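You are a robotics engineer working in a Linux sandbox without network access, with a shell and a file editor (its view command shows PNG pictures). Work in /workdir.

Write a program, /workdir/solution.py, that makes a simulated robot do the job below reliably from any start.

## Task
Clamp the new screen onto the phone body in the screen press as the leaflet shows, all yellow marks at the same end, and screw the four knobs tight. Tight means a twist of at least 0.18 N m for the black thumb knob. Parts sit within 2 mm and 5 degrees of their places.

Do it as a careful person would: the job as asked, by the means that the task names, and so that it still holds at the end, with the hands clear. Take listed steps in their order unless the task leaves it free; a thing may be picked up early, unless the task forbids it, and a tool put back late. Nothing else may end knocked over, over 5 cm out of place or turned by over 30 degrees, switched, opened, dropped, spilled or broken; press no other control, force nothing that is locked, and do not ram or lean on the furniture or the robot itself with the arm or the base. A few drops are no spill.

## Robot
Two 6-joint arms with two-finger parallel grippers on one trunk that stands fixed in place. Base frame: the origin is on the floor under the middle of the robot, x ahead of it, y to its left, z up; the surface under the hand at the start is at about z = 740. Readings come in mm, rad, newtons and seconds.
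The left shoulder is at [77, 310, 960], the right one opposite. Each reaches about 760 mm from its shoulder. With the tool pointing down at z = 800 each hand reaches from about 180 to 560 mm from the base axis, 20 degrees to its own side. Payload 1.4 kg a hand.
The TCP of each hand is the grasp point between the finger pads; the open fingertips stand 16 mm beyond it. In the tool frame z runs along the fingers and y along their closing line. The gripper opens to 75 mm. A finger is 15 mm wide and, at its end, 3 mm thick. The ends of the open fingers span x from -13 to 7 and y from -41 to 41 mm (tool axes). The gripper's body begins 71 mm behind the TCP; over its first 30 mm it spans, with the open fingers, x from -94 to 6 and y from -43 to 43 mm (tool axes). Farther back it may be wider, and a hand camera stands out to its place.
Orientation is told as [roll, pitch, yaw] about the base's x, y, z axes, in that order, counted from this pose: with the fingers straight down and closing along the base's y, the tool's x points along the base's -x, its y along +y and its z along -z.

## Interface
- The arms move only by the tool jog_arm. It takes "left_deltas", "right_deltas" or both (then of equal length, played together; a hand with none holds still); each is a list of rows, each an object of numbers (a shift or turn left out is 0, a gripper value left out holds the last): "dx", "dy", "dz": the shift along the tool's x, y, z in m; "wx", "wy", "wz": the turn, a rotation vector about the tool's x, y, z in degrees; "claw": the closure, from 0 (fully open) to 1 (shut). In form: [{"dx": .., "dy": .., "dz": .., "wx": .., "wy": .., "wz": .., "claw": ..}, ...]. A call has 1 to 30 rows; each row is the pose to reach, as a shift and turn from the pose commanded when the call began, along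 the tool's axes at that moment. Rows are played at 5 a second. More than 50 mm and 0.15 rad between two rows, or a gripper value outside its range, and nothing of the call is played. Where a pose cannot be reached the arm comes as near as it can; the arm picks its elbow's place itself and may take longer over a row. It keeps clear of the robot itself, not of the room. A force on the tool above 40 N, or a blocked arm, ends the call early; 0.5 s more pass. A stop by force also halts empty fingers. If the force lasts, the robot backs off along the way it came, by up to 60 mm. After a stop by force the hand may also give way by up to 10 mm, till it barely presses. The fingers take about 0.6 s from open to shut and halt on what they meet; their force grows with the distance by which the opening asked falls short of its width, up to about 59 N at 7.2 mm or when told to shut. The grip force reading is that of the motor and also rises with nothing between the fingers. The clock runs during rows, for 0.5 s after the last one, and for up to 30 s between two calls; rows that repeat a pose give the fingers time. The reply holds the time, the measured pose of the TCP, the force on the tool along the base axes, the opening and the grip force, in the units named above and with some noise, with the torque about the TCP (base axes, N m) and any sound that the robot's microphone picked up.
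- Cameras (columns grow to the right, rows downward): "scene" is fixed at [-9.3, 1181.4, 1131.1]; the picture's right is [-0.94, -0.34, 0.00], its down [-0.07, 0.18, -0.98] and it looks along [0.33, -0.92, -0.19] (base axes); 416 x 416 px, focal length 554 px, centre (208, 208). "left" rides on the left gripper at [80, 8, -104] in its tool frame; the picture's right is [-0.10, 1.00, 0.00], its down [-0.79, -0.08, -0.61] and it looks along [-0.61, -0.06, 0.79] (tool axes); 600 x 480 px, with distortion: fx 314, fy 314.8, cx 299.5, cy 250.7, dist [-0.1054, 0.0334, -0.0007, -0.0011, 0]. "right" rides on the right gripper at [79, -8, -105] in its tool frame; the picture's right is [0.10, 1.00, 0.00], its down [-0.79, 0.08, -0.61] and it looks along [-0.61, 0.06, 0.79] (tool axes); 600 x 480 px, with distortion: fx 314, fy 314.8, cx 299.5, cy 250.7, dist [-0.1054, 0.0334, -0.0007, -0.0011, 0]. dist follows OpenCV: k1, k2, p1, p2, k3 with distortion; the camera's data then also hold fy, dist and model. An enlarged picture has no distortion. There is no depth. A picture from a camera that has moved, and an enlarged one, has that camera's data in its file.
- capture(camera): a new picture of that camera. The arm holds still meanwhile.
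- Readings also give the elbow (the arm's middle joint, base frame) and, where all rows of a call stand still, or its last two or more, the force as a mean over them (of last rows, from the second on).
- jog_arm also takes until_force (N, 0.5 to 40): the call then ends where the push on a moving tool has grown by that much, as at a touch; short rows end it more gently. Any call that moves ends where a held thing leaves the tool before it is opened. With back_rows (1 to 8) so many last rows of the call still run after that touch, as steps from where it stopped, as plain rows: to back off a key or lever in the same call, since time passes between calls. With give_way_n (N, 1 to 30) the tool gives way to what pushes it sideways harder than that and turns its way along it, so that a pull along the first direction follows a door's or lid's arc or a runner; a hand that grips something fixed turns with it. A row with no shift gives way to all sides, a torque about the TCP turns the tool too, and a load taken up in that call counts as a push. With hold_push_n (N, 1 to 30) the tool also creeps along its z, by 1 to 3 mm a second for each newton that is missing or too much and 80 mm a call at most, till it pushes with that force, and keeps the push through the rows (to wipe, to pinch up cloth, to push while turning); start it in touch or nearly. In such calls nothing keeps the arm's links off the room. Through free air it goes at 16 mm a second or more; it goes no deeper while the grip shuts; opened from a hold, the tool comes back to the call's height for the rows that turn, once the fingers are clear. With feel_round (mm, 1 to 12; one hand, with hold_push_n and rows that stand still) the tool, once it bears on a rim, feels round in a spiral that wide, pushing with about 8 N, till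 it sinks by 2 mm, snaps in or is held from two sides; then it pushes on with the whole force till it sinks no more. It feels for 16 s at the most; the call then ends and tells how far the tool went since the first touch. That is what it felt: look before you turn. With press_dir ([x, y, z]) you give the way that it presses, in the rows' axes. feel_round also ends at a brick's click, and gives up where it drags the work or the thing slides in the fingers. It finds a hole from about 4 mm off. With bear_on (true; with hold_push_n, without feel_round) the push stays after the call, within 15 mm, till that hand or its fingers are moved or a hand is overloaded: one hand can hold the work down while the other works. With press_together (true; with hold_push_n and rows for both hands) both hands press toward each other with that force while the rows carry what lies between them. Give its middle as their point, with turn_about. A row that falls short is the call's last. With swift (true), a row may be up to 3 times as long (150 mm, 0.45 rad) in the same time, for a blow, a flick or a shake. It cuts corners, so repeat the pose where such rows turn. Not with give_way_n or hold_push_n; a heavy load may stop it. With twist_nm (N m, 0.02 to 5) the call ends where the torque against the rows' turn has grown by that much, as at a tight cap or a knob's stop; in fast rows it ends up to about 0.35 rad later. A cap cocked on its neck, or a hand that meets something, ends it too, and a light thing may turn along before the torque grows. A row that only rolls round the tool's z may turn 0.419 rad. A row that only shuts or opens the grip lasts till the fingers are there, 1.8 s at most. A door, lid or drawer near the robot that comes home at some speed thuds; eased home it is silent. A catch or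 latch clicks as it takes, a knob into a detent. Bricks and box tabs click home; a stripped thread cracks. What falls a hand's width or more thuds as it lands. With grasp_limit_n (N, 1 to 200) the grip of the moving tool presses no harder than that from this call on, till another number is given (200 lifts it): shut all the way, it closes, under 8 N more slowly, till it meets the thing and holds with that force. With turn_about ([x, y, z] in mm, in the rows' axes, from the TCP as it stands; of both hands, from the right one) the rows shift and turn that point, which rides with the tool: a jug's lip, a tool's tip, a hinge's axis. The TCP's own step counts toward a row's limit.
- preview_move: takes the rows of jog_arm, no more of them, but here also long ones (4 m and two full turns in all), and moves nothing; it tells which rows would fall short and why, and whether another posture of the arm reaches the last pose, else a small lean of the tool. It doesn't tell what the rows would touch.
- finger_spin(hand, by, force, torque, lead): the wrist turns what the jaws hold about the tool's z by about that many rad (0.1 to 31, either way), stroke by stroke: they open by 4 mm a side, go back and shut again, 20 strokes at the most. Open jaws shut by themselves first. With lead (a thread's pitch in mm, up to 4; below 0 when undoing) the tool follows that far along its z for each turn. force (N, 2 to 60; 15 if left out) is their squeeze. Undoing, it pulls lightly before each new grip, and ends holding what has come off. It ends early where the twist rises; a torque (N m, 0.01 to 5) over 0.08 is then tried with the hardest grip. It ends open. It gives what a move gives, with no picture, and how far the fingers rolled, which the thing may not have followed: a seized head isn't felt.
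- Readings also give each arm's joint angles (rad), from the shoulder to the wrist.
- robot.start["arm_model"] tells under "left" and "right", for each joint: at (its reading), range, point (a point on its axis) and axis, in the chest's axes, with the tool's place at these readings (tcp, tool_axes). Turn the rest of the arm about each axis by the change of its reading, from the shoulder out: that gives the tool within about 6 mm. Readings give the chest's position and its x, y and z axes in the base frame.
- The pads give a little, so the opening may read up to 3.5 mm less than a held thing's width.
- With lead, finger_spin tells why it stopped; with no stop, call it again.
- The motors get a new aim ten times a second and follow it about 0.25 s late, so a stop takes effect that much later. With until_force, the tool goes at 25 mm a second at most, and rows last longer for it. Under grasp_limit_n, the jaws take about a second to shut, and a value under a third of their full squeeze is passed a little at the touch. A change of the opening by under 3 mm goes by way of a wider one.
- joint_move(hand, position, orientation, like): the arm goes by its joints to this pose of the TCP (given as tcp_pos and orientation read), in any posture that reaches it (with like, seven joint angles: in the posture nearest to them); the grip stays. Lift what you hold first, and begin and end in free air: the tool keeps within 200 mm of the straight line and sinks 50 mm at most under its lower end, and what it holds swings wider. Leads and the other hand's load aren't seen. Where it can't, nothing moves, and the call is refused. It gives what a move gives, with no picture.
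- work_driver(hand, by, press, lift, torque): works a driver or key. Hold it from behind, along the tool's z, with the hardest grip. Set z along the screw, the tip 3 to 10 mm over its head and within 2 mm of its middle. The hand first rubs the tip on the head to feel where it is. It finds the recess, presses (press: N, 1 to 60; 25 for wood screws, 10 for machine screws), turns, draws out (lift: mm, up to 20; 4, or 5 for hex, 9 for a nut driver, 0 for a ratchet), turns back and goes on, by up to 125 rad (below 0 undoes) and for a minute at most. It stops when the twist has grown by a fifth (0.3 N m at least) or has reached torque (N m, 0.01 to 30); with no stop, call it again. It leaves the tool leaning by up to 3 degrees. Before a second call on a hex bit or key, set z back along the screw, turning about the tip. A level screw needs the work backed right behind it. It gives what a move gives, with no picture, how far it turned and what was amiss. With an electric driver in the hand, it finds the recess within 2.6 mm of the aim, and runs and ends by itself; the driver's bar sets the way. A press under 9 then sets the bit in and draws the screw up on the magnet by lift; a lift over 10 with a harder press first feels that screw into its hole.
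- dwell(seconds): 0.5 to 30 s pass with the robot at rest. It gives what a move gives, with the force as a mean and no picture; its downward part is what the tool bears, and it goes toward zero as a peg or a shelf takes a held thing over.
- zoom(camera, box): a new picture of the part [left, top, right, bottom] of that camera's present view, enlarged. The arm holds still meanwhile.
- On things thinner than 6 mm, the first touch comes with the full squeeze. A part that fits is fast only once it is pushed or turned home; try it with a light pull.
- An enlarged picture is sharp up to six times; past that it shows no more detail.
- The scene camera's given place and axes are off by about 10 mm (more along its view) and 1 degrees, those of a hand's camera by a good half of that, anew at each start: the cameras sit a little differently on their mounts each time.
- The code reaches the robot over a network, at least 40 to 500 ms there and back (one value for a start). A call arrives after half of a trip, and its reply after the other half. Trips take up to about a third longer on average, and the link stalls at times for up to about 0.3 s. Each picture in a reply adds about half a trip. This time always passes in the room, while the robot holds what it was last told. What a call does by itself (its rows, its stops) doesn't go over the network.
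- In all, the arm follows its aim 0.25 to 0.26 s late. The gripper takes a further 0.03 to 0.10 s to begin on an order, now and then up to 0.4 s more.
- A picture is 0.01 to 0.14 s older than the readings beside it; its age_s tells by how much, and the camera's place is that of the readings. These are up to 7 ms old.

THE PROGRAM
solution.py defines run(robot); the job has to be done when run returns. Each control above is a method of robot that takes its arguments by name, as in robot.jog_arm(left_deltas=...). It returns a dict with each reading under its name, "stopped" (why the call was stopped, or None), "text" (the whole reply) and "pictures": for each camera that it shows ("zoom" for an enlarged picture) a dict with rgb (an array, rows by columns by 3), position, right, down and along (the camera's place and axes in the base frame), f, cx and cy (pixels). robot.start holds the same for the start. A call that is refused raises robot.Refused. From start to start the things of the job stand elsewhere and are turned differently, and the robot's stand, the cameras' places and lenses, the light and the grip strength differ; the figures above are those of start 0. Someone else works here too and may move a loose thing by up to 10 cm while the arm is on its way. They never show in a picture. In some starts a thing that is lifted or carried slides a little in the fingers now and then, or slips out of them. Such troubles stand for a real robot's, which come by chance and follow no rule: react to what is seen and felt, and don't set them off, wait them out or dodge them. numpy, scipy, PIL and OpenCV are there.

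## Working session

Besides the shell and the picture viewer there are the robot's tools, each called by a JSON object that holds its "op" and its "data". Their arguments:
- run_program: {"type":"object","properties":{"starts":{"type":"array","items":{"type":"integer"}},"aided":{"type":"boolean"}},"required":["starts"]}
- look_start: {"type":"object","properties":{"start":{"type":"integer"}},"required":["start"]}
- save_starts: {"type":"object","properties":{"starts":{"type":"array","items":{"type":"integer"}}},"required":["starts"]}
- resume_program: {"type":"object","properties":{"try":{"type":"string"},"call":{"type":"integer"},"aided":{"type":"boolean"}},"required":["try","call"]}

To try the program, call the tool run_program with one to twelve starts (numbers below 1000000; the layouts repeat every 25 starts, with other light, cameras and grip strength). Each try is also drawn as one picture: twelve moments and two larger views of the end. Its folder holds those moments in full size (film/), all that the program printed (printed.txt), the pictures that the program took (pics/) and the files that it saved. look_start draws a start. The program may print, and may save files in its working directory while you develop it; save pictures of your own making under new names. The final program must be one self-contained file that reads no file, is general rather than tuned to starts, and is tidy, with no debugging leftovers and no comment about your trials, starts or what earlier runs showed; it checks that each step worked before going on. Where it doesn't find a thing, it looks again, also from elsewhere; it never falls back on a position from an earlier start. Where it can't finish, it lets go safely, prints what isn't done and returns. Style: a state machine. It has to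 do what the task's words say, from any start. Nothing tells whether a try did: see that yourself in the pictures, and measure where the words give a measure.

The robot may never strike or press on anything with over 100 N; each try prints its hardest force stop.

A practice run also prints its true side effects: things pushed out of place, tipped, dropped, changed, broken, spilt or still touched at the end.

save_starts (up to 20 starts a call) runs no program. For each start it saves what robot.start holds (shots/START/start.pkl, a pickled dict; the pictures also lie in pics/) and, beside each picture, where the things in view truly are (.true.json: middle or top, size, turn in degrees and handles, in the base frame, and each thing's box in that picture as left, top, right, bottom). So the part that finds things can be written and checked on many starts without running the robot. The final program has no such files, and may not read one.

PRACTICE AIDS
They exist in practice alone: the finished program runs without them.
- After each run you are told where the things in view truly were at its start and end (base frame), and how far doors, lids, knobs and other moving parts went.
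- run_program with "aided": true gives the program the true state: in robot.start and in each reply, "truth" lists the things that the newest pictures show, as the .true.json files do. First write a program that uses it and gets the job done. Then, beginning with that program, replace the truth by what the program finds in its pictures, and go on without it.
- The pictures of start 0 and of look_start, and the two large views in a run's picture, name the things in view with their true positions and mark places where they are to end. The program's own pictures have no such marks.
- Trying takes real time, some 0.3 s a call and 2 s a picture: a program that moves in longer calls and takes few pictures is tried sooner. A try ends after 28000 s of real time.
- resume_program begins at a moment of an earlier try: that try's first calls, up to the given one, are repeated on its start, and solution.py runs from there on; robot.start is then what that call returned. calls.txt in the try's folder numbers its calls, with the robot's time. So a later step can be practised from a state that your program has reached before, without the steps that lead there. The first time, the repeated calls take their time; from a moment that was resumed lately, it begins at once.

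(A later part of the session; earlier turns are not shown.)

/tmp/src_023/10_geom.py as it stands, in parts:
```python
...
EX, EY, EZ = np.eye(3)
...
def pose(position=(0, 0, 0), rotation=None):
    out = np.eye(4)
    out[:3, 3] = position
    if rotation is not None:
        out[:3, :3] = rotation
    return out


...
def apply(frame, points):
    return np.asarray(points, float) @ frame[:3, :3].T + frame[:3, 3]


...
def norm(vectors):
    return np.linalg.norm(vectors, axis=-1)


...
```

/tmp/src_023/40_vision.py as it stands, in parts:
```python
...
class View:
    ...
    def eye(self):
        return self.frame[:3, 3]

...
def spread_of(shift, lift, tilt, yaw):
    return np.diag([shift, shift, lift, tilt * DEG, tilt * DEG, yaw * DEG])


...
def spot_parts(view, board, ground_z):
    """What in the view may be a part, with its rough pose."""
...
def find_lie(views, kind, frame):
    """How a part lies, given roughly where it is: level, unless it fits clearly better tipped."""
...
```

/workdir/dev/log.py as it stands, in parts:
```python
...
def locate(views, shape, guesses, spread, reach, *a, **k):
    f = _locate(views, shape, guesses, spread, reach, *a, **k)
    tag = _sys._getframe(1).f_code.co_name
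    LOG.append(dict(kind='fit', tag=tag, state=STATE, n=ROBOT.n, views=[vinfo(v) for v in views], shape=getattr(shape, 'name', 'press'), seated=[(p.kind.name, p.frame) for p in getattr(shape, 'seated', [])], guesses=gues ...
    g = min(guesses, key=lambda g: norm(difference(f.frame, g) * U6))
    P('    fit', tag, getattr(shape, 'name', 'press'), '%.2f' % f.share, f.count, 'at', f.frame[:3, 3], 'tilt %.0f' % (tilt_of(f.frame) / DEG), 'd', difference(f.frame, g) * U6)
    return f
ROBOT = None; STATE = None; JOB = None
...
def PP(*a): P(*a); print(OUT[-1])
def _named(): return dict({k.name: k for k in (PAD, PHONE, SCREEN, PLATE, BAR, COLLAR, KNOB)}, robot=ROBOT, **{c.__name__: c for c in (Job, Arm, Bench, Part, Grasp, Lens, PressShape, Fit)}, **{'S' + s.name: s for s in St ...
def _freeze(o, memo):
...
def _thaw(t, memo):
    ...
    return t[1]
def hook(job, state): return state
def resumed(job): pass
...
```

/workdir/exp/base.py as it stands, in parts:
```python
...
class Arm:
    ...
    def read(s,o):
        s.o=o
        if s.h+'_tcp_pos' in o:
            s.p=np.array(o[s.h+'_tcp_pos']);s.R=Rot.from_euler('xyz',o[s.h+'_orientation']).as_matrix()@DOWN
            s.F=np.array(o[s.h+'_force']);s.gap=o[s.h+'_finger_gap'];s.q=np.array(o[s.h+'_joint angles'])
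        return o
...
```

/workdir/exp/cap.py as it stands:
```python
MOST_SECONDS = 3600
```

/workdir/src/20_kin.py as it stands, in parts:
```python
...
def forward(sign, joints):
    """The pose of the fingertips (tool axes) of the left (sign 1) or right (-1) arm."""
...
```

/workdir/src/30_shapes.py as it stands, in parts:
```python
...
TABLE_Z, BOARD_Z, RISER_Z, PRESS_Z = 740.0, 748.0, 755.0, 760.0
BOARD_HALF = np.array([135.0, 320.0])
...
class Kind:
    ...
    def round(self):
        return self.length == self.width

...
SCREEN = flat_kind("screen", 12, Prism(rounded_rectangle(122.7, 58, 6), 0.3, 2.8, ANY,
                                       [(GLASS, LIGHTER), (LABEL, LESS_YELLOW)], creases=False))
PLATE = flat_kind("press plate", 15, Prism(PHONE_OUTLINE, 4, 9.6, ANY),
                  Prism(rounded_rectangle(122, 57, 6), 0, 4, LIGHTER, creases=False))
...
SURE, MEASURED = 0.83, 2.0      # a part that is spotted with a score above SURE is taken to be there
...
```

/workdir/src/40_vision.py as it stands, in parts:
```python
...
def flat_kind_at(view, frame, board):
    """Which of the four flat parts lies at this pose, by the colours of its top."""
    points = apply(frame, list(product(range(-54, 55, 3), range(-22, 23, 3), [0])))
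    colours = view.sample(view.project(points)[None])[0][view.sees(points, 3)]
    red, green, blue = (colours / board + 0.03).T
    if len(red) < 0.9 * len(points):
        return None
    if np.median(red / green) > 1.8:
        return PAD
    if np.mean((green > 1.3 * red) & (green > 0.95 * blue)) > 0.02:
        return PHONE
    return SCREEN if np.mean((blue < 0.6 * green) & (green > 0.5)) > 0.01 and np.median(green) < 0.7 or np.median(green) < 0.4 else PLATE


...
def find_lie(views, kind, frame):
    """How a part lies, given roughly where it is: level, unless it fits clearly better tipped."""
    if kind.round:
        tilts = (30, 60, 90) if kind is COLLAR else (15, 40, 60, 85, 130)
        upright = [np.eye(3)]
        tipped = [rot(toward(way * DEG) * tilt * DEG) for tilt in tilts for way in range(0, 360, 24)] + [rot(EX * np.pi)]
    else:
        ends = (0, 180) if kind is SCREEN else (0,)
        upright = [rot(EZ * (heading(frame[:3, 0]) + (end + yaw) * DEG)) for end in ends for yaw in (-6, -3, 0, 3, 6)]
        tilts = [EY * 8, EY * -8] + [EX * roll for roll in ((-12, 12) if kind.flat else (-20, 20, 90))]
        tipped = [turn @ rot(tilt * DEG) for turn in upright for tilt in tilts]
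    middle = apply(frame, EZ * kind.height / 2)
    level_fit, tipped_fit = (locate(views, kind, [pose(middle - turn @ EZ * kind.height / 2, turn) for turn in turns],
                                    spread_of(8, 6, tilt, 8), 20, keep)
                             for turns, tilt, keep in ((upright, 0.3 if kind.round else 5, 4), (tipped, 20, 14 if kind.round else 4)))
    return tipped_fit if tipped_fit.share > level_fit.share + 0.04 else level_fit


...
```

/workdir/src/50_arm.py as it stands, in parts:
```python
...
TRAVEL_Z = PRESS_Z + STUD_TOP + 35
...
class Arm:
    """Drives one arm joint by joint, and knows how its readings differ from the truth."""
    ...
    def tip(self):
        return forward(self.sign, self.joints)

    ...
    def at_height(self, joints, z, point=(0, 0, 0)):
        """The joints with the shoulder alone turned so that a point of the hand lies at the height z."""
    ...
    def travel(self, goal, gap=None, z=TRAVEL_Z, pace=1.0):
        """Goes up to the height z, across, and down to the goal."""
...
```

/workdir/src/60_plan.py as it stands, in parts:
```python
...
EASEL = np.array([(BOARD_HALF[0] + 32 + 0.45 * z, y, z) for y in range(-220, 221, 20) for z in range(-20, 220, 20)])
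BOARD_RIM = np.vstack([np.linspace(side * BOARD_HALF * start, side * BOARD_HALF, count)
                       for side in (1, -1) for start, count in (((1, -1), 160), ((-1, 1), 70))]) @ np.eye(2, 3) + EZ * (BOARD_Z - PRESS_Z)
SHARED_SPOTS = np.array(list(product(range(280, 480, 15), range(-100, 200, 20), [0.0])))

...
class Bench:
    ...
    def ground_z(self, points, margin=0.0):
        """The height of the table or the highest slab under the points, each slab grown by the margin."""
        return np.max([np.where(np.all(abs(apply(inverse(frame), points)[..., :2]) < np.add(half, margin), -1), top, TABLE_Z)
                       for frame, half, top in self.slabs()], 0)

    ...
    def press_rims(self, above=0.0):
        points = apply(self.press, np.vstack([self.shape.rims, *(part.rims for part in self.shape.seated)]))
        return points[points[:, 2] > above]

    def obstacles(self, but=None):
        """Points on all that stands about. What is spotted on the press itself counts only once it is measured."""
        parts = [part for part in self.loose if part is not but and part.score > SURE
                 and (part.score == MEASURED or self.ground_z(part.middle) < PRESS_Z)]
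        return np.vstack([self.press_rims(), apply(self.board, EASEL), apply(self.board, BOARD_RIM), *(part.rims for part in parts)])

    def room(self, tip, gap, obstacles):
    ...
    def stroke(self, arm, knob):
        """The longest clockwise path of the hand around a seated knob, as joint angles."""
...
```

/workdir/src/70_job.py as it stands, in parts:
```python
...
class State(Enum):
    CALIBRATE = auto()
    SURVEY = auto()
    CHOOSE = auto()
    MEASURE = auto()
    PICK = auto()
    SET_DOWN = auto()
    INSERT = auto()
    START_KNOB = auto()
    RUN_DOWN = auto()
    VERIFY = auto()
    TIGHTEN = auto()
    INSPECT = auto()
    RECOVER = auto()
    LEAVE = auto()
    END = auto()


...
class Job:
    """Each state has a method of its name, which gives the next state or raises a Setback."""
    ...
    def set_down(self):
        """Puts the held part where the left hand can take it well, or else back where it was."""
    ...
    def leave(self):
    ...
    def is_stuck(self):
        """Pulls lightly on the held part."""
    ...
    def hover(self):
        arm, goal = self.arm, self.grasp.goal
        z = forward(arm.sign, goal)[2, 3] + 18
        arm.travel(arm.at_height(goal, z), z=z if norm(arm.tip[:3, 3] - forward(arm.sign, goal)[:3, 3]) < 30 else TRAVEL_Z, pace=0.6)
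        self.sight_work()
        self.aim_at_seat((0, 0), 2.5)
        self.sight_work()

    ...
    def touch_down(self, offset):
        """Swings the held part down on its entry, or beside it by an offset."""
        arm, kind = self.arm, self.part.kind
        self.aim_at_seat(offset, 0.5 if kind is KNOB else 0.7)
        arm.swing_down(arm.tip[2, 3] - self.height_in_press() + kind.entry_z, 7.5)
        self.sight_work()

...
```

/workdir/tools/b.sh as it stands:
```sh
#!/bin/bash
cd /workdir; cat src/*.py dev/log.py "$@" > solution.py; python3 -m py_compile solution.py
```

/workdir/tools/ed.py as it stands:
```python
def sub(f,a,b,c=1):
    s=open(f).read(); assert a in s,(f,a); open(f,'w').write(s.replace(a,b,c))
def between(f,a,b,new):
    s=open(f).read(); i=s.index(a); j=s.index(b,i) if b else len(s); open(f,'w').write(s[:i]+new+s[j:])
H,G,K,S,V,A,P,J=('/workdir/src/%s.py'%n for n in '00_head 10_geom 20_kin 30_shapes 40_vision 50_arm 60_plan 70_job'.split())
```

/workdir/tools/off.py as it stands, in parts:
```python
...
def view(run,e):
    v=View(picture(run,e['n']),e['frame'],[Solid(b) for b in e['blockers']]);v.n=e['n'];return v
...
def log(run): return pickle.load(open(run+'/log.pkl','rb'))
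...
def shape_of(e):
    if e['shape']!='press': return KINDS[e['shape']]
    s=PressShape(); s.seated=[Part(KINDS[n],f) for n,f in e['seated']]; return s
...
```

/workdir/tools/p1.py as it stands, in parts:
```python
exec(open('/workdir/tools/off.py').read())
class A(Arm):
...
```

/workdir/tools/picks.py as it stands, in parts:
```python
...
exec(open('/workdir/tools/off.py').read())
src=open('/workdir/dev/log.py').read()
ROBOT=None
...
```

```bash
cd /workdir && awk 'length>132{print FILENAME": "FNR": "length}' src/*.py; python3 - <<'E'
exec(open('tools/ed.py').read())
sub(P,'''        parts = [part for part in self.loose if part is not but and part.score > SURE
                 and (part.score == MEASURED or self.ground_z(part.middle) < PRESS_Z)]
        return np.vstack([self.press_rims(), apply(self.board, EASEL), apply(self.board, BOARD_RIM), *(part.rims for part in parts)])
''','''        loose = [part.rims for part in self.loose if part is not but and part.score > SURE
                 and (part.score == MEASURED or self.ground_z(part.middle) < PRESS_Z)]
        return np.vstack([self.press_rims(), apply(self.board, EASEL), apply(self.board, BOARD_RIM), *loose])
''')
sub(V,'''    return SCREEN if np.mean((blue < 0.6 * green) & (green > 0.5)) > 0.01 and np.median(green) < 0.7 or np.median(green) < 0.4 else PLATE
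''','''    labelled = np.mean((blue < 0.6 * green) & (green > 0.5)) > 0.01
    return SCREEN if np.median(green) < (0.7 if labelled else 0.4) else PLATE
''')
sub(J,'''        z = forward(arm.sign, goal)[2, 3] + 18
        arm.travel(arm.at_height(goal, z), z=z if norm(arm.tip[:3, 3] - forward(arm.sign, goal)[:3, 3]) < 30 else TRAVEL_Z, pace=0.6)
''','''        entry = forward(arm.sign, goal)[:3, 3]
        z = entry[2] + 18
        arm.travel(arm.at_height(goal, z), z=z if norm(arm.tip[:3, 3] - entry) < 30 else TRAVEL_Z, pace=0.6)
''')
E
awk 'length>132{print FILENAME": "FNR": "length}' src/*.py; python3 tools/lint.py | grep -v "unused local"; python3 tools/picks.py 023/41 | cut -c1-300; sed -n 80,130p dev/log.py
```

```text
src/40_vision.py: 311: 137
src/40_vision.py: 355: 134
src/60_plan.py: 11: 138
src/60_plan.py: 120: 133
src/70_job.py: 403: 133
src/40_vision.py: 356: 134
src/60_plan.py: 11: 138
unused globals []
unused methods []
unknown attrs ['CELL', 'CORNER', 'SIZE']
long lines 1 lines 1974
023/41 144 scr l y0 l33 D [147 0.81->0.81 n201 ch0.0 j16 BAD] | 290 scr r y-1 l42 I up9 | 311 scr r y-1 l39 I [313 0.85->0.81 n201 ch1.9 j13 ok] | 394 scr r y-1 l42 I up9 | 477 scr r y-1 l42 I up9 | 562 scr r y-1 l42 I up9 [564 0.92->0.90 n223 ch2.7 j13 ok] | 583 scr r y-1 l42 I up9
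        if RESUME and robot.start.get('t', 1) > 0:
            st = robot.start if 'left_tcp_pos' in robot.start else ROBOT.dwell(seconds=0.5)
            key = min(RESUME, key=lambda k: abs(k[0] - st['t']) + norm(np.subtract(k[1], st['left_tcp_pos'])))
            n, name, frozen = _pk.loads(_zl.decompress(_b64.b64decode(RESUME[key]))); ROBOT.n += n; ROBOT.n0 = n
            job, state = _thaw(frozen, {}), State[name]; resumed(job)
        else:
            job, state = Job(ROBOT), State.CALIBRATE
        JOB = job
        while True:
            LOG.append(dict(kind='state', n=ROBOT.n, t=ROBOT.t, name=state.name, job=_freeze(job, {})))
            state = hook(job, state)
            if state is State.END or ROBOT.t > MOST_SECONDS * 1.12: break
            STATE = state.name
            P(state.name, job.part.kind.name if job.part else '', job.part.middle if job.part else '')
            if state is State.CHOOSE: P('  loose', ' '.join('%s:%.2f(%d,%d)' % (p.kind.name[:6], p.score, *p.middle[:2]) for p in job.bench.loose if p.score > .7))
            if state is State.PICK: P('  grasp', job.grasp.arm.side, 'yaw %.0f lean %.0f' % (yaw_of(job.grasp.tip) / DEG, np.arcsin(-job.grasp.tip[2, 0]) / DEG), 'gap', job.grasp.gap, 'cost %.1f' % job.grasp.cost, 'seat', None if job.grasp.seat is None else job.grasp.seat[:2, 3])
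            try: state = getattr(job, state.name.lower())()
            except Exception as e:
                if not isinstance(e, (Setback, robot.Refused)): P('CRASH', _tb.format_exc()[-700:])
                P('SETBACK', state.name, e); state = job.after_setback(state) if hasattr(job, 'after_setback') else State.RECOVER
    except Exception: PP(_tb.format_exc()[-900:])
    _pk.dump(LOG, open('log.pkl', 'wb')); open('out.txt', 'w').write('\n'.join(OUT) + '\n')
    print('calls', ROBOT.n, 'sim', round(ROBOT.t), 'wall', round(_time.time() - t0), 'cpu', round(_time.process_time()), 'setbacks', JOB.setbacks, 'undone', len(JOB.left_undone()))
```

```bash
cd /workdir && python3 - <<'E'
exec(open('tools/ed.py').read())
sub(P,'''BOARD_RIM = np.vstack([np.linspace(side * BOARD_HALF * start, side * BOARD_HALF, count)
                       for side in (1, -1) for start, count in (((1, -1), 160), ((-1, 1), 70))]) @ np.eye(2, 3) + EZ * (BOARD_Z - PRESS_Z)
''','''BOARD_RIM = np.vstack([np.linspace(side * BOARD_HALF * start, side * BOARD_HALF, count) for side in (1, -1)
                       for start, count in (((1, -1), 160), ((-1, 1), 70))]) @ np.eye(2, 3) + EZ * (BOARD_Z - PRESS_Z)
''')
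sub(V,'''    level_fit, tipped_fit = (locate(views, kind, [pose(middle - turn @ EZ * kind.height / 2, turn) for turn in turns],
                                    spread_of(8, 6, tilt, 8), 20, keep)
                             for turns, tilt, keep in ((upright, 0.3 if kind.round else 5, 4), (tipped, 20, 14 if kind.round else 4)))
''','''    searches = (upright, 0.3 if kind.round else 5, 4), (tipped, 20, 14 if kind.round else 4)
    level_fit, tipped_fit = (locate(views, kind, [pose(middle - turn @ EZ * kind.height / 2, turn) for turn in turns],
                                    spread_of(8, 6, tilt, 8), 20, keep) for turns, tilt, keep in searches)
''')
E
python3 - <<'E'
# offline check that every changed function still runs, on a logged job
exec(open('/workdir/tools/off.py').read())
src=open('/workdir/dev/log.py').read(); ROBOT=None
exec(src[src.index('def _named'):src.index('def hook')]); _NAMED=_named()
run='runs/023_start33'; L=log(run)
e=[e for e in L if e['kind']=='state' and e['name']=='RUN_DOWN'][-1]; job=_thaw(e['job'],{})
print('stroke lengths', [len(job.bench.stroke(job.left,k)) for k in job.knobs])
f=[e for e in L if e['kind']=='fit' and e['state']=='MEASURE'][0]; vs=[view(run,v) for v in f['views']]
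ft=find_lie(vs,shape_of(f),f['frame']); print('lie',ft.share,ft.frame[:3,3])
looks=[e for e in L if e['kind']=='look' and e['state']=='SURVEY' and e['side']=='right']
print([(p.kind.name,round(p.score,2)) for e in looks for p in spot_parts(view(run,e),job.board_colours[job.right],job.bench.ground_z) if p.kind.flat])
# motion code with a stand-in that stays where it is
sent=[]; Arm.play=lambda s,c,*a,**k: sent.append(len(c))
e=[e for e in L if e['kind']=='state' and e['name']=='INSERT'][0]; job=_thaw(e['job'],{}); Job.sight_work=lambda s:None
job.hover(); job.touch_down((0,0)); print(job.is_stuck(), job.set_down(), len(sent))
job.holding=True; print(job.leave())
E
tools/b.sh exp/f1.py exp/cap.py; rm -rf /tmp/src_024; cp -r src /tmp/src_024
```

```text
stroke lengths [14, 16, 18]
lie 0.7509025270758123 [602.14 288.05 754.64]
[('screen', 0.94), ('press plate', 0.67), ('press plate', 0.67), ('press plate', 0.56), ('press plate', 0.64), ('press plate', 0.6), ('press plate', 0.58), ('screen', 0.78), ('press plate', 0.9)]
True State.MEASURE 44
State.END
```

{"op": "run_program", "data": {"starts": [50,53,55,60,61,64,58,66,70,67,63,68], "aided": false}}

```text
start 50: the program ran to its end; ended at 2825 s after 1325 calls; force stops 0; side effects: none; picture: runs/024_start50/film.png
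truly, at the start (base frame, mm): red silicone pad middle [600.0, 230.0, 757.0], turned -90.0 degrees; purple phone body middle [600.0, 328.0, 758.0], turned -90.0 degrees; new black screen middle [600.0, -30.0, 756.0], turned -90.0 degrees; padded press plate middle [600.0, -128.0, 760.0], turned -90.0 degrees; blue clamp bar middle [493.0, 280.0, 753.0], turned -90.0 degrees; blue clamp bar middle [296.0, 83.0, 745.0], turned -54.0 degrees; white nylon collar middle [301.0, -11.0, 744.0], turned -95.0 degrees; white nylon collar middle [407.0, 119.0, 752.0], turned -56.0 degrees; white nylon collar middle [348.0, -232.0, 744.0], turned -14.0 degrees; white nylon collar middle [528.0, -207.0, 752.0], turned 16.0 degrees; black thumb knob middle [413.0, -25.0, 755.0], turned -57.0 degrees; black thumb knob middle [344.0, -107.0, 747.0], turned 2.0 degrees; black thumb knob middle [404.0, -147.0, 755.0], turned -119.0 degrees; black thumb knob middle [416.0, -302.0, 747.0], turned -112.0 degrees; screen press base middle [538.0, 100.0, 779.0], turned -90.0 degrees; beige work board middle [538.0, 100.0, 747.0], turned -90.0 degrees
truly, at the end (base frame, mm): red silicone pad middle [538.0, 99.0, 762.0], turned -90.0 degrees; purple phone body middle [538.0, 99.0, 768.0], turned -90.0 degrees; new black screen middle [538.0, 99.0, 772.0], turned -90.0 degrees; padded press plate middle [538.0, 99.0, 779.0], turned 90.0 degrees; blue clamp bar middle [570.0, 100.0, 788.0], turned -90.0 degrees; blue clamp bar middle [505.0, 99.0, 788.0], turned -90.0 degrees; white nylon collar middle [506.0, 146.0, 797.0], turned 44.0 degrees; white nylon collar middle [571.0, 147.0, 797.0], turned -43.0 degrees; white nylon collar middle [571.0, 53.0, 797.0], turned 20.0 degrees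; white nylon collar middle [505.0, 52.0, 797.0], turned -68.0 degrees; black thumb knob middle [505.0, 52.0, 809.0], turned -173.0 degrees; black thumb knob middle [571.0, 146.0, 809.0], turned -67.0 degrees; black thumb knob middle [505.0, 146.0, 809.0], turned 179.0 degrees; black thumb knob middle [571.0, 52.0, 809.0], turned 137.0 degrees; screen press base middle [538.0, 99.0, 779.0], turned -90.0 degrees; beige work board middle [538.0, 99.0, 747.0], turned -90.0 degrees
calls 1325 sim 2825 wall 4768 cpu 218 setbacks 5 undone 0

start 53: the program ran to its end; ended at 2448 s after 1218 calls; force stops 0; side effects: none; picture: runs/024_start53/film.png
truly, at the start (base frame, mm): red silicone pad middle [600.0, 230.0, 757.0], turned -90.0 degrees; purple phone body middle [600.0, 328.0, 758.0], turned -90.0 degrees; new black screen middle [600.0, -30.0, 756.0], turned -90.0 degrees; padded press plate middle [600.0, -128.0, 760.0], turned -90.0 degrees; blue clamp bar middle [576.0, 393.0, 753.0], turned 5.0 degrees; blue clamp bar middle [419.0, 358.0, 753.0], turned 94.0 degrees; white nylon collar middle [418.0, 139.0, 752.0], turned 1.0 degrees; white nylon collar middle [408.0, 66.0, 752.0], turned -13.0 degrees; white nylon collar middle [671.0, 147.0, 752.0], turned 87.0 degrees; white nylon collar middle [543.0, -218.0, 752.0], turned 42.0 degrees; black thumb knob middle [459.0, -19.0, 755.0], turned 100.0 degrees; black thumb knob middle [336.0, -9.0, 747.0], turned -132.0 degrees; black thumb knob middle [394.0, -80.0, 749.0], turned -89.0 degrees; black thumb knob middle [429.0, -254.0, 747.0], turned -75.0 degrees; screen press base middle [538.0, 100.0, 779.0], turned -90.0 degrees; beige work board middle [538.0, 100.0, 747.0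], turned -90.0 degrees
truly, at the end (base frame, mm): red silicone pad middle [538.0, 98.0, 762.0], turned -90.0 degrees; purple phone body middle [538.0, 98.0, 768.0], turned -90.0 degrees; new black screen middle [538.0, 98.0, 773.0], turned -90.0 degrees; padded press plate middle [539.0, 98.0, 779.0], turned 90.0 degrees; blue clamp bar middle [506.0, 98.0, 789.0], turned -90.0 degrees; blue clamp bar middle [571.0, 98.0, 789.0], turned -90.0 degrees; white nylon collar middle [506.0, 145.0, 798.0], turned -22.0 degrees; white nylon collar middle [572.0, 51.0, 797.0], turned 3.0 degrees; white nylon collar middle [506.0, 52.0, 797.0], turned 87.0 degrees; white nylon collar middle [571.0, 144.0, 798.0], turned 53.0 degrees; black thumb knob middle [505.0, 145.0, 810.0], turned 40.0 degrees; black thumb knob middle [505.0, 51.0, 809.0], turned 140.0 degrees; black thumb knob middle [571.0, 145.0, 810.0], turned 120.0 degrees; black thumb knob middle [571.0, 51.0, 809.0], turned 136.0 degrees; screen press base middle [538.0, 98.0, 779.0], turned -90.0 degrees
calls 1218 sim 2448 wall 4403 cpu 128 setbacks 0 undone 0

start 55: the program ran to its end; ended at 2363 s after 1180 calls; force stops 0; side effects: none; picture: runs/024_start55/film.png
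truly, at the start (base frame, mm): red silicone pad middle [600.0, 280.0, 757.0], turned -90.0 degrees; purple phone body middle [600.0, 378.0, 758.0], turned -90.0 degrees; new black screen middle [600.0, 20.0, 756.0], turned -90.0 degrees; padded press plate middle [600.0, -78.0, 760.0], turned -90.0 degrees; blue clamp bar middle [356.0, -1.0, 745.0], turned -103.0 degrees; blue clamp bar middle [462.0, 369.0, 753.0], turned 100.0 degrees; white nylon collar middle [335.0, 332.0, 744.0], turned -39.0 degrees; white nylon collar middle [352.0, -202.0, 744.0], turned 86.0 degrees; white nylon collar middle [464.0, 61.0, 752.0], turned 143.0 degrees; white nylon collar middle [414.0, -181.0, 747.0], turned -177.0 degrees; black thumb knob middle [416.0, 118.0, 755.0], turned 45.0 degrees; black thumb knob middle [503.0, 45.0, 755.0], turned 87.0 degrees; black thumb knob middle [435.0, -48.0, 755.0], turned -62.0 degrees; black thumb knob middle [440.0, -133.0, 755.0], turned -90.0 degrees; screen press base middle [538.0, 150.0, 779.0], turned -90.0 degrees; beige work board middle [538.0, 150.0, 747.0], turned -90.0 degrees
truly, at the end (base frame, mm): red silicone pad middle [538.0, 150.0, 762.0], turned -90.0 degrees; purple phone body middle [538.0, 149.0, 768.0], turned -90.0 degrees; new black screen middle [538.0, 150.0, 772.0], turned -90.0 degrees; padded press plate middle [539.0, 149.0, 779.0], turned -90.0 degrees; blue clamp bar middle [506.0, 149.0, 788.0], turned -90.0 degrees; blue clamp bar middle [571.0, 150.0, 789.0], turned 90.0 degrees; white nylon collar middle [571.0, 197.0, 797.0], turned -84.0 degrees; white nylon collar middle [571.0, 103.0, 797.0], turned 125.0 degrees; white nylon collar middle [505.0, 102.0, 797.0], turned 177.0 degrees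; white nylon collar middle [506.0, 196.0, 797.0], turned 119.0 degrees; black thumb knob middle [505.0, 103.0, 809.0], turned -58.0 degrees; black thumb knob middle [571.0, 197.0, 809.0], turned -23.0 degrees; black thumb knob middle [505.0, 197.0, 809.0], turned -164.0 degrees; black thumb knob middle [571.0, 103.0, 809.0], turned -171.0 degrees; screen press base middle [538.0, 150.0, 779.0], turned -90.0 degrees; beige work board middle [538.0, 150.0, 747.0], turned -90.0 degrees
calls 1180 sim 2363 wall 4269 cpu 129 setbacks 0 undone 0

start 60: the program ran to its end; ended at 2622 s after 1201 calls; force stops 0; side effects: none; picture: runs/024_start60/film.png
truly, at the start (base frame, mm): red silicone pad middle [600.0, 230.0, 757.0], turned -90.0 degrees; purple phone body middle [600.0, 328.0, 758.0], turned -90.0 degrees; new black screen middle [600.0, -30.0, 756.0], turned -90.0 degrees; padded press plate middle [600.0, -128.0, 760.0], turned -90.0 degrees; blue clamp bar middle [322.0, 308.0, 745.0], turned 79.0 degrees; blue clamp bar middle [418.0, 372.0, 753.0], turned 58.0 degrees; white nylon collar middle [462.0, 228.0, 752.0], turned -1.0 degrees; white nylon collar middle [490.0, 4.0, 752.0], turned 93.0 degrees; white nylon collar middle [490.0, -214.0, 752.0], turned 42.0 degrees; white nylon collar middle [380.0, 53.0, 744.0], turned 95.0 degrees; black thumb knob middle [440.0, -12.0, 755.0], turned -90.0 degrees; black thumb knob middle [484.0, -110.0, 755.0], turned 138.0 degrees; black thumb knob middle [392.0, -113.0, 749.0], turned -14.0 degrees; black thumb knob middle [527.0, -227.0, 752.0], turned 168.0 degrees; screen press base middle [538.0, 100.0, 779.0], turned -90.0 degrees; beige work board middle [538.0, 100.0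, 747.0], turned -90.0 degrees
truly, at the end (base frame, mm): red silicone pad middle [537.0, 100.0, 762.0], turned -90.0 degrees; purple phone body middle [537.0, 100.0, 768.0], turned -91.0 degrees; new black screen middle [537.0, 99.0, 772.0], turned -91.0 degrees; padded press plate middle [538.0, 99.0, 779.0], turned 90.0 degrees; blue clamp bar middle [570.0, 100.0, 788.0], turned -91.0 degrees; blue clamp bar middle [505.0, 99.0, 789.0], turned -91.0 degrees; white nylon collar middle [570.0, 53.0, 797.0], turned -9.0 degrees; white nylon collar middle [505.0, 147.0, 797.0], turned 75.0 degrees; white nylon collar middle [570.0, 146.0, 797.0], turned 62.0 degrees; white nylon collar middle [505.0, 52.0, 797.0], turned 63.0 degrees; black thumb knob middle [571.0, 146.0, 809.0], turned -172.0 degrees; black thumb knob middle [504.0, 53.0, 809.0], turned 53.0 degrees; black thumb knob middle [570.0, 52.0, 809.0], turned -79.0 degrees; black thumb knob middle [505.0, 147.0, 809.0], turned -121.0 degrees; screen press base middle [537.0, 100.0, 779.0], turned -91.0 degrees
calls 1201 sim 2622 wall 4602 cpu 129 setbacks 0 undone 0

start 61: the program ran to its end; ended at 2507 s after 1210 calls; force stops 0; side effects: none; picture: runs/024_start61/film.png
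truly, at the start (base frame, mm): red silicone pad middle [600.0, 280.0, 757.0], turned -90.0 degrees; purple phone body middle [600.0, 378.0, 758.0], turned -90.0 degrees; new black screen middle [600.0, 20.0, 756.0], turned -90.0 degrees; padded press plate middle [600.0, -78.0, 760.0], turned -90.0 degrees; blue clamp bar middle [421.0, 315.0, 753.0], turned 13.0 degrees; blue clamp bar middle [390.0, 419.0, 750.0], turned -78.0 degrees; white nylon collar middle [392.0, -110.0, 747.0], turned -84.0 degrees; white nylon collar middle [338.0, -181.0, 744.0], turned 13.0 degrees; white nylon collar middle [321.0, 179.0, 744.0], turned -56.0 degrees; white nylon collar middle [405.0, -144.0, 752.0], turned -109.0 degrees; black thumb knob middle [352.0, 36.0, 747.0], turned -175.0 degrees; black thumb knob middle [440.0, 17.0, 755.0], turned 117.0 degrees; black thumb knob middle [396.0, -65.0, 751.0], turned -79.0 degrees; black thumb knob middle [563.0, -169.0, 755.0], turned 136.0 degrees; screen press base middle [538.0, 150.0, 779.0], turned -90.0 degrees; beige work board middle [538.0, 150.0, 747.0], turned -90.0 degrees
truly, at the end (base frame, mm): red silicone pad middle [538.0, 150.0, 762.0], turned -90.0 degrees; purple phone body middle [539.0, 150.0, 768.0], turned -90.0 degrees; new black screen middle [539.0, 150.0, 772.0], turned -90.0 degrees; padded press plate middle [539.0, 150.0, 779.0], turned 90.0 degrees; blue clamp bar middle [571.0, 151.0, 788.0], turned -90.0 degrees; blue clamp bar middle [506.0, 150.0, 788.0], turned 90.0 degrees; white nylon collar middle [506.0, 103.0, 797.0], turned -11.0 degrees; white nylon collar middle [571.0, 197.0, 797.0], turned 55.0 degrees; white nylon collar middle [506.0, 197.0, 797.0], turned -39.0 degrees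; white nylon collar middle [571.0, 104.0, 797.0], turned -92.0 degrees; black thumb knob middle [505.0, 103.0, 809.0], turned 126.0 degrees; black thumb knob middle [572.0, 197.0, 809.0], turned 36.0 degrees; black thumb knob middle [506.0, 197.0, 809.0], turned 161.0 degrees; black thumb knob middle [571.0, 103.0, 809.0], turned 10.0 degrees; screen press base middle [538.0, 150.0, 779.0], turned -90.0 degrees; beige work board middle [538.0, 150.0, 747.0], turned -90.0 degrees
calls 1210 sim 2507 wall 4403 cpu 137 setbacks 1 undone 0

start 64: the program ran to its end; ended at 2649 s after 1269 calls; force stops 0; side effects: none; picture: runs/024_start64/film.png
truly, at the start (base frame, mm): red silicone pad middle [600.0, 280.0, 757.0], turned -90.0 degrees; purple phone body middle [600.0, 378.0, 758.0], turned -90.0 degrees; new black screen middle [600.0, 20.0, 756.0], turned -90.0 degrees; padded press plate middle [600.0, -78.0, 760.0], turned -90.0 degrees; blue clamp bar middle [505.0, 408.0, 753.0], turned 92.0 degrees; blue clamp bar middle [398.0, 337.0, 751.0], turned -82.0 degrees; white nylon collar middle [397.0, -104.0, 748.0], turned 165.0 degrees; white nylon collar middle [381.0, 178.0, 744.0], turned -134.0 degrees; white nylon collar middle [354.0, 138.0, 744.0], turned 152.0 degrees; white nylon collar middle [390.0, -185.0, 744.0], turned 173.0 degrees; black thumb knob middle [331.0, 36.0, 747.0], turned -84.0 degrees; black thumb knob middle [336.0, -74.0, 747.0], turned -178.0 degrees; black thumb knob middle [474.0, -84.0, 755.0], turned 153.0 degrees; black thumb knob middle [556.0, -177.0, 751.0], turned -162.0 degrees; screen press base middle [538.0, 150.0, 779.0], turned -90.0 degrees; beige work board middle [538.0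, 150.0, 747.0], turned -90.0 degrees
truly, at the end (base frame, mm): red silicone pad middle [538.0, 150.0, 762.0], turned -90.0 degrees; purple phone body middle [539.0, 150.0, 768.0], turned -90.0 degrees; new black screen middle [538.0, 150.0, 772.0], turned -90.0 degrees; padded press plate middle [539.0, 150.0, 779.0], turned 90.0 degrees; blue clamp bar middle [571.0, 150.0, 788.0], turned -90.0 degrees; blue clamp bar middle [506.0, 149.0, 788.0], turned -90.0 degrees; white nylon collar middle [506.0, 197.0, 797.0], turned -128.0 degrees; white nylon collar middle [571.0, 103.0, 797.0], turned -157.0 degrees; white nylon collar middle [571.0, 197.0, 797.0], turned 169.0 degrees; white nylon collar middle [505.0, 103.0, 797.0], turned -126.0 degrees; black thumb knob middle [505.0, 103.0, 809.0], turned -136.0 degrees; black thumb knob middle [571.0, 103.0, 809.0], turned 124.0 degrees; black thumb knob middle [572.0, 197.0, 809.0], turned 79.0 degrees; black thumb knob middle [506.0, 197.0, 809.0], turned -134.0 degrees; screen press base middle [538.0, 150.0, 779.0], turned -90.0 degrees; beige work board middle [538.0, 150.0, 747.0], turned -90.0 degrees
calls 1269 sim 2649 wall 4335 cpu 149 setbacks 3 undone 0

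start 58: the program ran to its end; ended at 2404 s after 1168 calls; force stops 0; side effects: none; picture: runs/024_start58/film.png
truly, at the start (base frame, mm): red silicone pad middle [600.0, 280.0, 757.0], turned -90.0 degrees; purple phone body middle [600.0, 378.0, 758.0], turned -90.0 degrees; new black screen middle [600.0, 20.0, 756.0], turned -90.0 degrees; padded press plate middle [600.0, -78.0, 760.0], turned -90.0 degrees; blue clamp bar middle [493.0, 330.0, 753.0], turned -90.0 degrees; blue clamp bar middle [335.0, 326.0, 745.0], turned -128.0 degrees; white nylon collar middle [307.0, 193.0, 744.0], turned -47.0 degrees; white nylon collar middle [377.0, 122.0, 744.0], turned -21.0 degrees; white nylon collar middle [291.0, 122.0, 744.0], turned -178.0 degrees; white nylon collar middle [342.0, -8.0, 744.0], turned -162.0 degrees; black thumb knob middle [501.0, 58.0, 755.0], turned -98.0 degrees; black thumb knob middle [296.0, 15.0, 747.0], turned -132.0 degrees; black thumb knob middle [332.0, -58.0, 747.0], turned 55.0 degrees; black thumb knob middle [524.0, -145.0, 755.0], turned -79.0 degrees; screen press base middle [538.0, 150.0, 779.0], turned -90.0 degrees; beige work board middle [538.0, 150.0, 747.0], turned -90.0 degrees
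truly, at the end (base frame, mm): red silicone pad middle [538.0, 150.0, 762.0], turned -90.0 degrees; purple phone body middle [538.0, 150.0, 768.0], turned -90.0 degrees; new black screen middle [538.0, 150.0, 772.0], turned -90.0 degrees; padded press plate middle [538.0, 150.0, 779.0], turned -90.0 degrees; blue clamp bar middle [505.0, 149.0, 788.0], turned 90.0 degrees; blue clamp bar middle [570.0, 150.0, 788.0], turned 90.0 degrees; white nylon collar middle [570.0, 197.0, 797.0], turned 4.0 degrees; white nylon collar middle [570.0, 104.0, 797.0], turned -28.0 degrees; white nylon collar middle [505.0, 196.0, 797.0], turned -129.0 degrees; black thumb knob middle [571.0, 197.0, 809.0], turned -152.0 degrees; black thumb knob middle [505.0, 197.0, 809.0], turned 152.0 degrees; black thumb knob middle [505.0, 103.0, 809.0], turned -7.0 degrees; black thumb knob middle [571.0, 103.0, 809.0], turned -174.0 degrees; screen press base middle [538.0, 150.0, 779.0], turned -90.0 degrees; beige work board middle [538.0, 150.0, 747.0], turned -90.0 degrees
calls 1168 sim 2404 wall 4108 cpu 139 setbacks 2 undone 0

start 66: the program ran to its end; ended at 2531 s after 1238 calls; force stops 0; side effects: none; picture: runs/024_start66/film.png
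truly, at the start (base frame, mm): red silicone pad middle [600.0, 230.0, 757.0], turned -90.0 degrees; purple phone body middle [600.0, 328.0, 758.0], turned -90.0 degrees; new black screen middle [600.0, -30.0, 756.0], turned -90.0 degrees; padded press plate middle [600.0, -128.0, 760.0], turned -90.0 degrees; blue clamp bar middle [493.0, 280.0, 753.0], turned -90.0 degrees; blue clamp bar middle [328.0, 104.0, 745.0], turned 50.0 degrees; white nylon collar middle [447.0, 303.0, 752.0], turned 136.0 degrees; white nylon collar middle [584.0, -181.0, 752.0], turned 2.0 degrees; white nylon collar middle [486.0, -188.0, 752.0], turned 21.0 degrees; white nylon collar middle [548.0, -269.0, 744.0], turned -127.0 degrees; black thumb knob middle [497.0, -7.0, 755.0], turned -22.0 degrees; black thumb knob middle [301.0, -5.0, 747.0], turned 15.0 degrees; black thumb knob middle [293.0, -168.0, 747.0], turned 94.0 degrees; black thumb knob middle [364.0, -191.0, 747.0], turned 95.0 degrees; screen press base middle [538.0, 100.0, 779.0], turned -90.0 degrees; beige work board middle [538.0, 100.0, 747.0], turned -90.0 degrees
truly, at the end (base frame, mm): red silicone pad middle [538.0, 100.0, 762.0], turned -90.0 degrees; purple phone body middle [538.0, 100.0, 768.0], turned -90.0 degrees; new black screen middle [538.0, 100.0, 772.0], turned -90.0 degrees; padded press plate middle [538.0, 100.0, 779.0], turned 90.0 degrees; blue clamp bar middle [506.0, 101.0, 789.0], turned -90.0 degrees; blue clamp bar middle [570.0, 100.0, 788.0], turned -90.0 degrees; white nylon collar middle [505.0, 147.0, 797.0], turned 117.0 degrees; white nylon collar middle [571.0, 147.0, 797.0], turned 1.0 degrees; white nylon collar middle [571.0, 54.0, 797.0], turned 40.0 degrees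; white nylon collar middle [505.0, 54.0, 798.0], turned -98.0 degrees; black thumb knob middle [505.0, 147.0, 809.0], turned -75.0 degrees; black thumb knob middle [571.0, 53.0, 809.0], turned -63.0 degrees; black thumb knob middle [571.0, 147.0, 809.0], turned 18.0 degrees; black thumb knob middle [505.0, 53.0, 809.0], turned 65.0 degrees; screen press base middle [538.0, 100.0, 779.0], turned -90.0 degrees; beige work board middle [538.0, 100.0, 747.0], turned -90.0 degrees
calls 1238 sim 2531 wall 4474 cpu 156 setbacks 2 undone 0

start 70: the program ran to its end; ended at 2866 s after 1434 calls; force stops 0; side effects: none; picture: runs/024_start70/film.png
truly, at the start (base frame, mm): red silicone pad middle [650.0, 280.0, 757.0], turned -90.0 degrees; purple phone body middle [650.0, 378.0, 758.0], turned -90.0 degrees; new black screen middle [650.0, 20.0, 756.0], turned -90.0 degrees; padded press plate middle [650.0, -78.0, 760.0], turned -90.0 degrees; blue clamp bar middle [423.0, 269.0, 749.0], turned 67.0 degrees; blue clamp bar middle [481.0, 434.0, 753.0], turned 163.0 degrees; white nylon collar middle [503.0, -188.0, 744.0], turned 25.0 degrees; white nylon collar middle [460.0, -152.0, 752.0], turned 107.0 degrees; white nylon collar middle [461.0, -201.0, 744.0], turned -143.0 degrees; white nylon collar middle [527.0, 56.0, 752.0], turned 53.0 degrees; black thumb knob middle [329.0, 143.0, 747.0], turned -66.0 degrees; black thumb knob middle [481.0, 24.0, 755.0], turned -95.0 degrees; black thumb knob middle [490.0, -76.0, 755.0], turned -90.0 degrees; black thumb knob middle [382.0, -142.0, 747.0], turned -51.0 degrees
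truly, at the end (base frame, mm): red silicone pad middle [589.0, 150.0, 762.0], turned -90.0 degrees; purple phone body middle [589.0, 150.0, 768.0], turned -90.0 degrees; new black screen middle [589.0, 150.0, 772.0], turned -90.0 degrees; padded press plate middle [588.0, 150.0, 779.0], turned -90.0 degrees; blue clamp bar middle [621.0, 150.0, 788.0], turned -90.0 degrees; blue clamp bar middle [555.0, 150.0, 789.0], turned 90.0 degrees; white nylon collar middle [622.0, 197.0, 797.0], turned 102.0 degrees; white nylon collar middle [621.0, 103.0, 797.0], turned -178.0 degrees; white nylon collar middle [555.0, 103.0, 798.0], turned -104.0 degrees; white nylon collar middle [555.0, 197.0, 797.0], turned 97.0 degrees; black thumb knob middle [555.0, 103.0, 809.0], turned -97.0 degrees; black thumb knob middle [556.0, 197.0, 809.0], turned 175.0 degrees; black thumb knob middle [621.0, 103.0, 809.0], turned -179.0 degrees; black thumb knob middle [622.0, 197.0, 809.0], turned -140.0 degrees; screen press base middle [589.0, 150.0, 779.0], turned -90.0 degrees; beige work board middle [588.0, 150.0, 747.0], turned -90.0 degrees
calls 1434 sim 2866 wall 5051 cpu 188 setbacks 2 undone 0

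start 67: the program ran to its end; ended at 3447 s after 1404 calls; force stops 0; side effects: none; picture: runs/024_start67/film.png
truly, at the start (base frame, mm): red silicone pad middle [600.0, 180.0, 757.0], turned -90.0 degrees; purple phone body middle [600.0, 278.0, 758.0], turned -90.0 degrees; new black screen middle [600.0, -80.0, 756.0], turned -90.0 degrees; padded press plate middle [600.0, -178.0, 760.0], turned -90.0 degrees; blue clamp bar middle [329.0, 163.0, 745.0], turned 179.0 degrees; blue clamp bar middle [358.0, 65.0, 750.0], turned 169.0 degrees; white nylon collar middle [374.0, -11.0, 744.0], turned 57.0 degrees; white nylon collar middle [302.0, -109.0, 744.0], turned 80.0 degrees; white nylon collar middle [535.0, -363.0, 744.0], turned 113.0 degrees; white nylon collar middle [473.0, -289.0, 744.0], turned 67.0 degrees; black thumb knob middle [480.0, -78.0, 755.0], turned -123.0 degrees; black thumb knob middle [353.0, -111.0, 747.0], turned -152.0 degrees; black thumb knob middle [473.0, -191.0, 755.0], turned 132.0 degrees; black thumb knob middle [393.0, -302.0, 747.0], turned 135.0 degrees; screen press base middle [538.0, 50.0, 779.0], turned -90.0 degrees; beige work board middle [538.0, 50.0, 747.0], turned -90.0 degrees
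truly, at the end (base frame, mm): red silicone pad middle [537.0, 50.0, 762.0], turned -91.0 degrees; purple phone body middle [537.0, 50.0, 768.0], turned -90.0 degrees; new black screen middle [537.0, 50.0, 772.0], turned -90.0 degrees; padded press plate middle [537.0, 50.0, 779.0], turned 90.0 degrees; blue clamp bar middle [504.0, 51.0, 789.0], turned 89.0 degrees; blue clamp bar middle [569.0, 50.0, 788.0], turned -90.0 degrees; white nylon collar middle [504.0, 97.0, 797.0], turned 91.0 degrees; white nylon collar middle [569.0, 4.0, 798.0], turned 109.0 degrees; white nylon collar middle [570.0, 97.0, 797.0], turned 179.0 degrees; white nylon collar middle [503.0, 4.0, 798.0], turned -161.0 degrees; black thumb knob middle [504.0, 3.0, 809.0], turned -170.0 degrees; black thumb knob middle [570.0, 97.0, 809.0], turned 102.0 degrees; black thumb knob middle [504.0, 97.0, 809.0], turned 73.0 degrees; black thumb knob middle [570.0, 3.0, 809.0], turned 93.0 degrees
calls 1404 sim 3447 wall 5477 cpu 170 setbacks 2 undone 0

start 63: the program ran to its end; ended at 2702 s after 1228 calls; force stops 0; side effects: none; picture: runs/024_start63/film.png
truly, at the start (base frame, mm): red silicone pad middle [600.0, 230.0, 757.0], turned -90.0 degrees; purple phone body middle [600.0, 328.0, 758.0], turned -90.0 degrees; new black screen middle [600.0, -30.0, 756.0], turned -90.0 degrees; padded press plate middle [600.0, -128.0, 760.0], turned -90.0 degrees; blue clamp bar middle [460.0, 334.0, 753.0], turned -5.0 degrees; blue clamp bar middle [303.0, 234.0, 745.0], turned 50.0 degrees; white nylon collar middle [371.0, 104.0, 744.0], turned -165.0 degrees; white nylon collar middle [661.0, 42.0, 752.0], turned -83.0 degrees; white nylon collar middle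 [320.0, -201.0, 744.0], turned 75.0 degrees; white nylon collar middle [394.0, -19.0, 747.0], turned -87.0 degrees; black thumb knob middle [377.0, 53.0, 747.0], turned 92.0 degrees; black thumb knob middle [460.0, -14.0, 755.0], turned 86.0 degrees; black thumb knob middle [337.0, -135.0, 747.0], turned 53.0 degrees; black thumb knob middle [427.0, -195.0, 755.0], turned 56.0 degrees; screen press base middle [538.0, 100.0, 779.0], turned -90.0 degrees; beige work board middle [538.0, 100.0, 747.0], turned -90.0 degrees
truly, at the end (base frame, mm): red silicone pad middle [537.0, 101.0, 762.0], turned -90.0 degrees; purple phone body middle [537.0, 100.0, 768.0], turned -90.0 degrees; new black screen middle [537.0, 100.0, 772.0], turned -90.0 degrees; padded press plate middle [537.0, 100.0, 779.0], turned 90.0 degrees; blue clamp bar middle [569.0, 101.0, 788.0], turned -90.0 degrees; blue clamp bar middle [504.0, 101.0, 788.0], turned -90.0 degrees; white nylon collar middle [569.0, 147.0, 797.0], turned -152.0 degrees; white nylon collar middle [503.0, 53.0, 797.0], turned -89.0 degrees; white nylon collar middle [569.0, 54.0, 797.0], turned 111.0 degrees; white nylon collar middle [504.0, 147.0, 797.0], turned 171.0 degrees; black thumb knob middle [504.0, 54.0, 809.0], turned -9.0 degrees; black thumb knob middle [504.0, 148.0, 809.0], turned -106.0 degrees; black thumb knob middle [570.0, 147.0, 809.0], turned -21.0 degrees; black thumb knob middle [570.0, 53.0, 809.0], turned -24.0 degrees; screen press base middle [537.0, 100.0, 779.0], turned -90.0 degrees; beige work board middle [537.0, 100.0, 747.0], turned -90.0 degrees
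calls 1228 sim 2702 wall 4449 cpu 124 setbacks 0 undone 0

start 68: the program ran to its end; ended at 2426 s after 1233 calls; force stops 0; side effects: none; picture: runs/024_start68/film.png
truly, at the start (base frame, mm): red silicone pad middle [600.0, 230.0, 757.0], turned -90.0 degrees; purple phone body middle [600.0, 328.0, 758.0], turned -90.0 degrees; new black screen middle [600.0, -30.0, 756.0], turned -90.0 degrees; padded press plate middle [600.0, -128.0, 760.0], turned -90.0 degrees; blue clamp bar middle [386.0, 313.0, 751.0], turned 23.0 degrees; blue clamp bar middle [356.0, 189.0, 749.0], turned 154.0 degrees; white nylon collar middle [296.0, -93.0, 744.0], turned 43.0 degrees; white nylon collar middle [522.0, -236.0, 744.0], turned 38.0 degrees; white nylon collar middle [689.0, -36.0, 744.0], turned -34.0 degrees; white nylon collar middle [424.0, -167.0, 752.0], turned 101.0 degrees; black thumb knob middle [480.0, -29.0, 755.0], turned 31.0 degrees; black thumb knob middle [320.0, -22.0, 747.0], turned -154.0 degrees; black thumb knob middle [416.0, -117.0, 755.0], turned 81.0 degrees; black thumb knob middle [437.0, -284.0, 747.0], turned 4.0 degrees; screen press base middle [538.0, 100.0, 779.0], turned -90.0 degrees; beige work board middle [538.0, 100.0, 747.0], turned -90.0 degrees
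truly, at the end (base frame, mm): red silicone pad middle [538.0, 100.0, 762.0], turned -90.0 degrees; purple phone body middle [537.0, 100.0, 768.0], turned -90.0 degrees; new black screen middle [537.0, 100.0, 772.0], turned -90.0 degrees; padded press plate middle [537.0, 100.0, 779.0], turned 90.0 degrees; blue clamp bar middle [504.0, 101.0, 789.0], turned -90.0 degrees; blue clamp bar middle [570.0, 100.0, 788.0], turned 90.0 degrees; white nylon collar middle [503.0, 53.0, 798.0], turned 75.0 degrees; white nylon collar middle [570.0, 147.0, 797.0], turned 132.0 degrees; white nylon collar middle [504.0, 147.0, 797.0], turned 10.0 degrees; white nylon collar middle [570.0, 54.0, 797.0], turned 131.0 degrees; black thumb knob middle [571.0, 147.0, 809.0], turned -71.0 degrees; black thumb knob middle [504.0, 53.0, 809.0], turned 154.0 degrees; black thumb knob middle [570.0, 53.0, 809.0], turned -53.0 degrees; black thumb knob middle [505.0, 147.0, 809.0], turned -88.0 degrees; screen press base middle [538.0, 100.0, 779.0], turned -90.0 degrees; beige work board middle [538.0, 100.0, 747.0], turned -90.0 degrees
calls 1233 sim 2426 wall 4106 cpu 137 setbacks 0 undone 0
```

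```bash
cd /workdir; for s in 50 53 55 60 61 64 58 66 70 67 63 68; do echo "$s: $(grep -E 'SETBACK|CRASH' runs/024_start$s/out.txt | sed 's/^\[\([0-9]*\) [0-9]*\] *SETBACK /\1 /' | cut -c1-110 | sed 's/  */ /g' | tr '\n' ';' | cut -c1-700)"; grep TEXT runs/024_start$s/out.txt | sed 's/^\[[0-9]* [0-9]*\] *//' | cut -c1-140 | sed 's/[0-9.-]\+/#/g' | sort | uniq -c | sort -rn | head -4; done
```

```text
50: 295 PICK the collar is no longer where it was;388 PICK the collar is not held well;451 PICK the collar is not held well;479 MEASURE a collar cannot be reached;533 PICK the collar is not held well;
53: 
55: 
60: 
61: 180 PICK the right arm stopped: stopped in row 9 (right hand): the held thing left the tool; the commanded pos;
      1 TEXT ['stopped in row # (right hand): the held thing left the tool; the commanded pose is now the measured one']
64: 181 PICK the right arm stopped: stopped in row 9 (right hand): the held thing left the tool; the commanded pos;207 INSERT the left arm stopped: stopped in row 10 (left hand): the held thing left the tool; the commanded po;518 INSERT the place is out of reach;
      1 TEXT ['stopped in row # (right hand): the held thing left the tool; the commanded pose is now the measured one']
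      1 TEXT ['stopped in row # (left hand): the held thing left the tool; the commanded pose is now the measured one']
58: 204 VERIFY the press plate does not sit in its place;558 PICK the knob is no longer where it was;
66: 204 INSERT the left arm stopped: stopped in row 9 (left hand): the held thing left the tool; the commanded pos;803 PICK the knob is no longer where it was;
      1 TEXT ['stopped in row # (left hand): the held thing left the tool; the commanded pose is now the measured one']
70: 371 PICK the collar is not held well;499 INSERT the collar does not go in;
67: 257 PICK the clamp bar is no longer where it was;373 PICK the collar is not held well;
63: 
68: 
```

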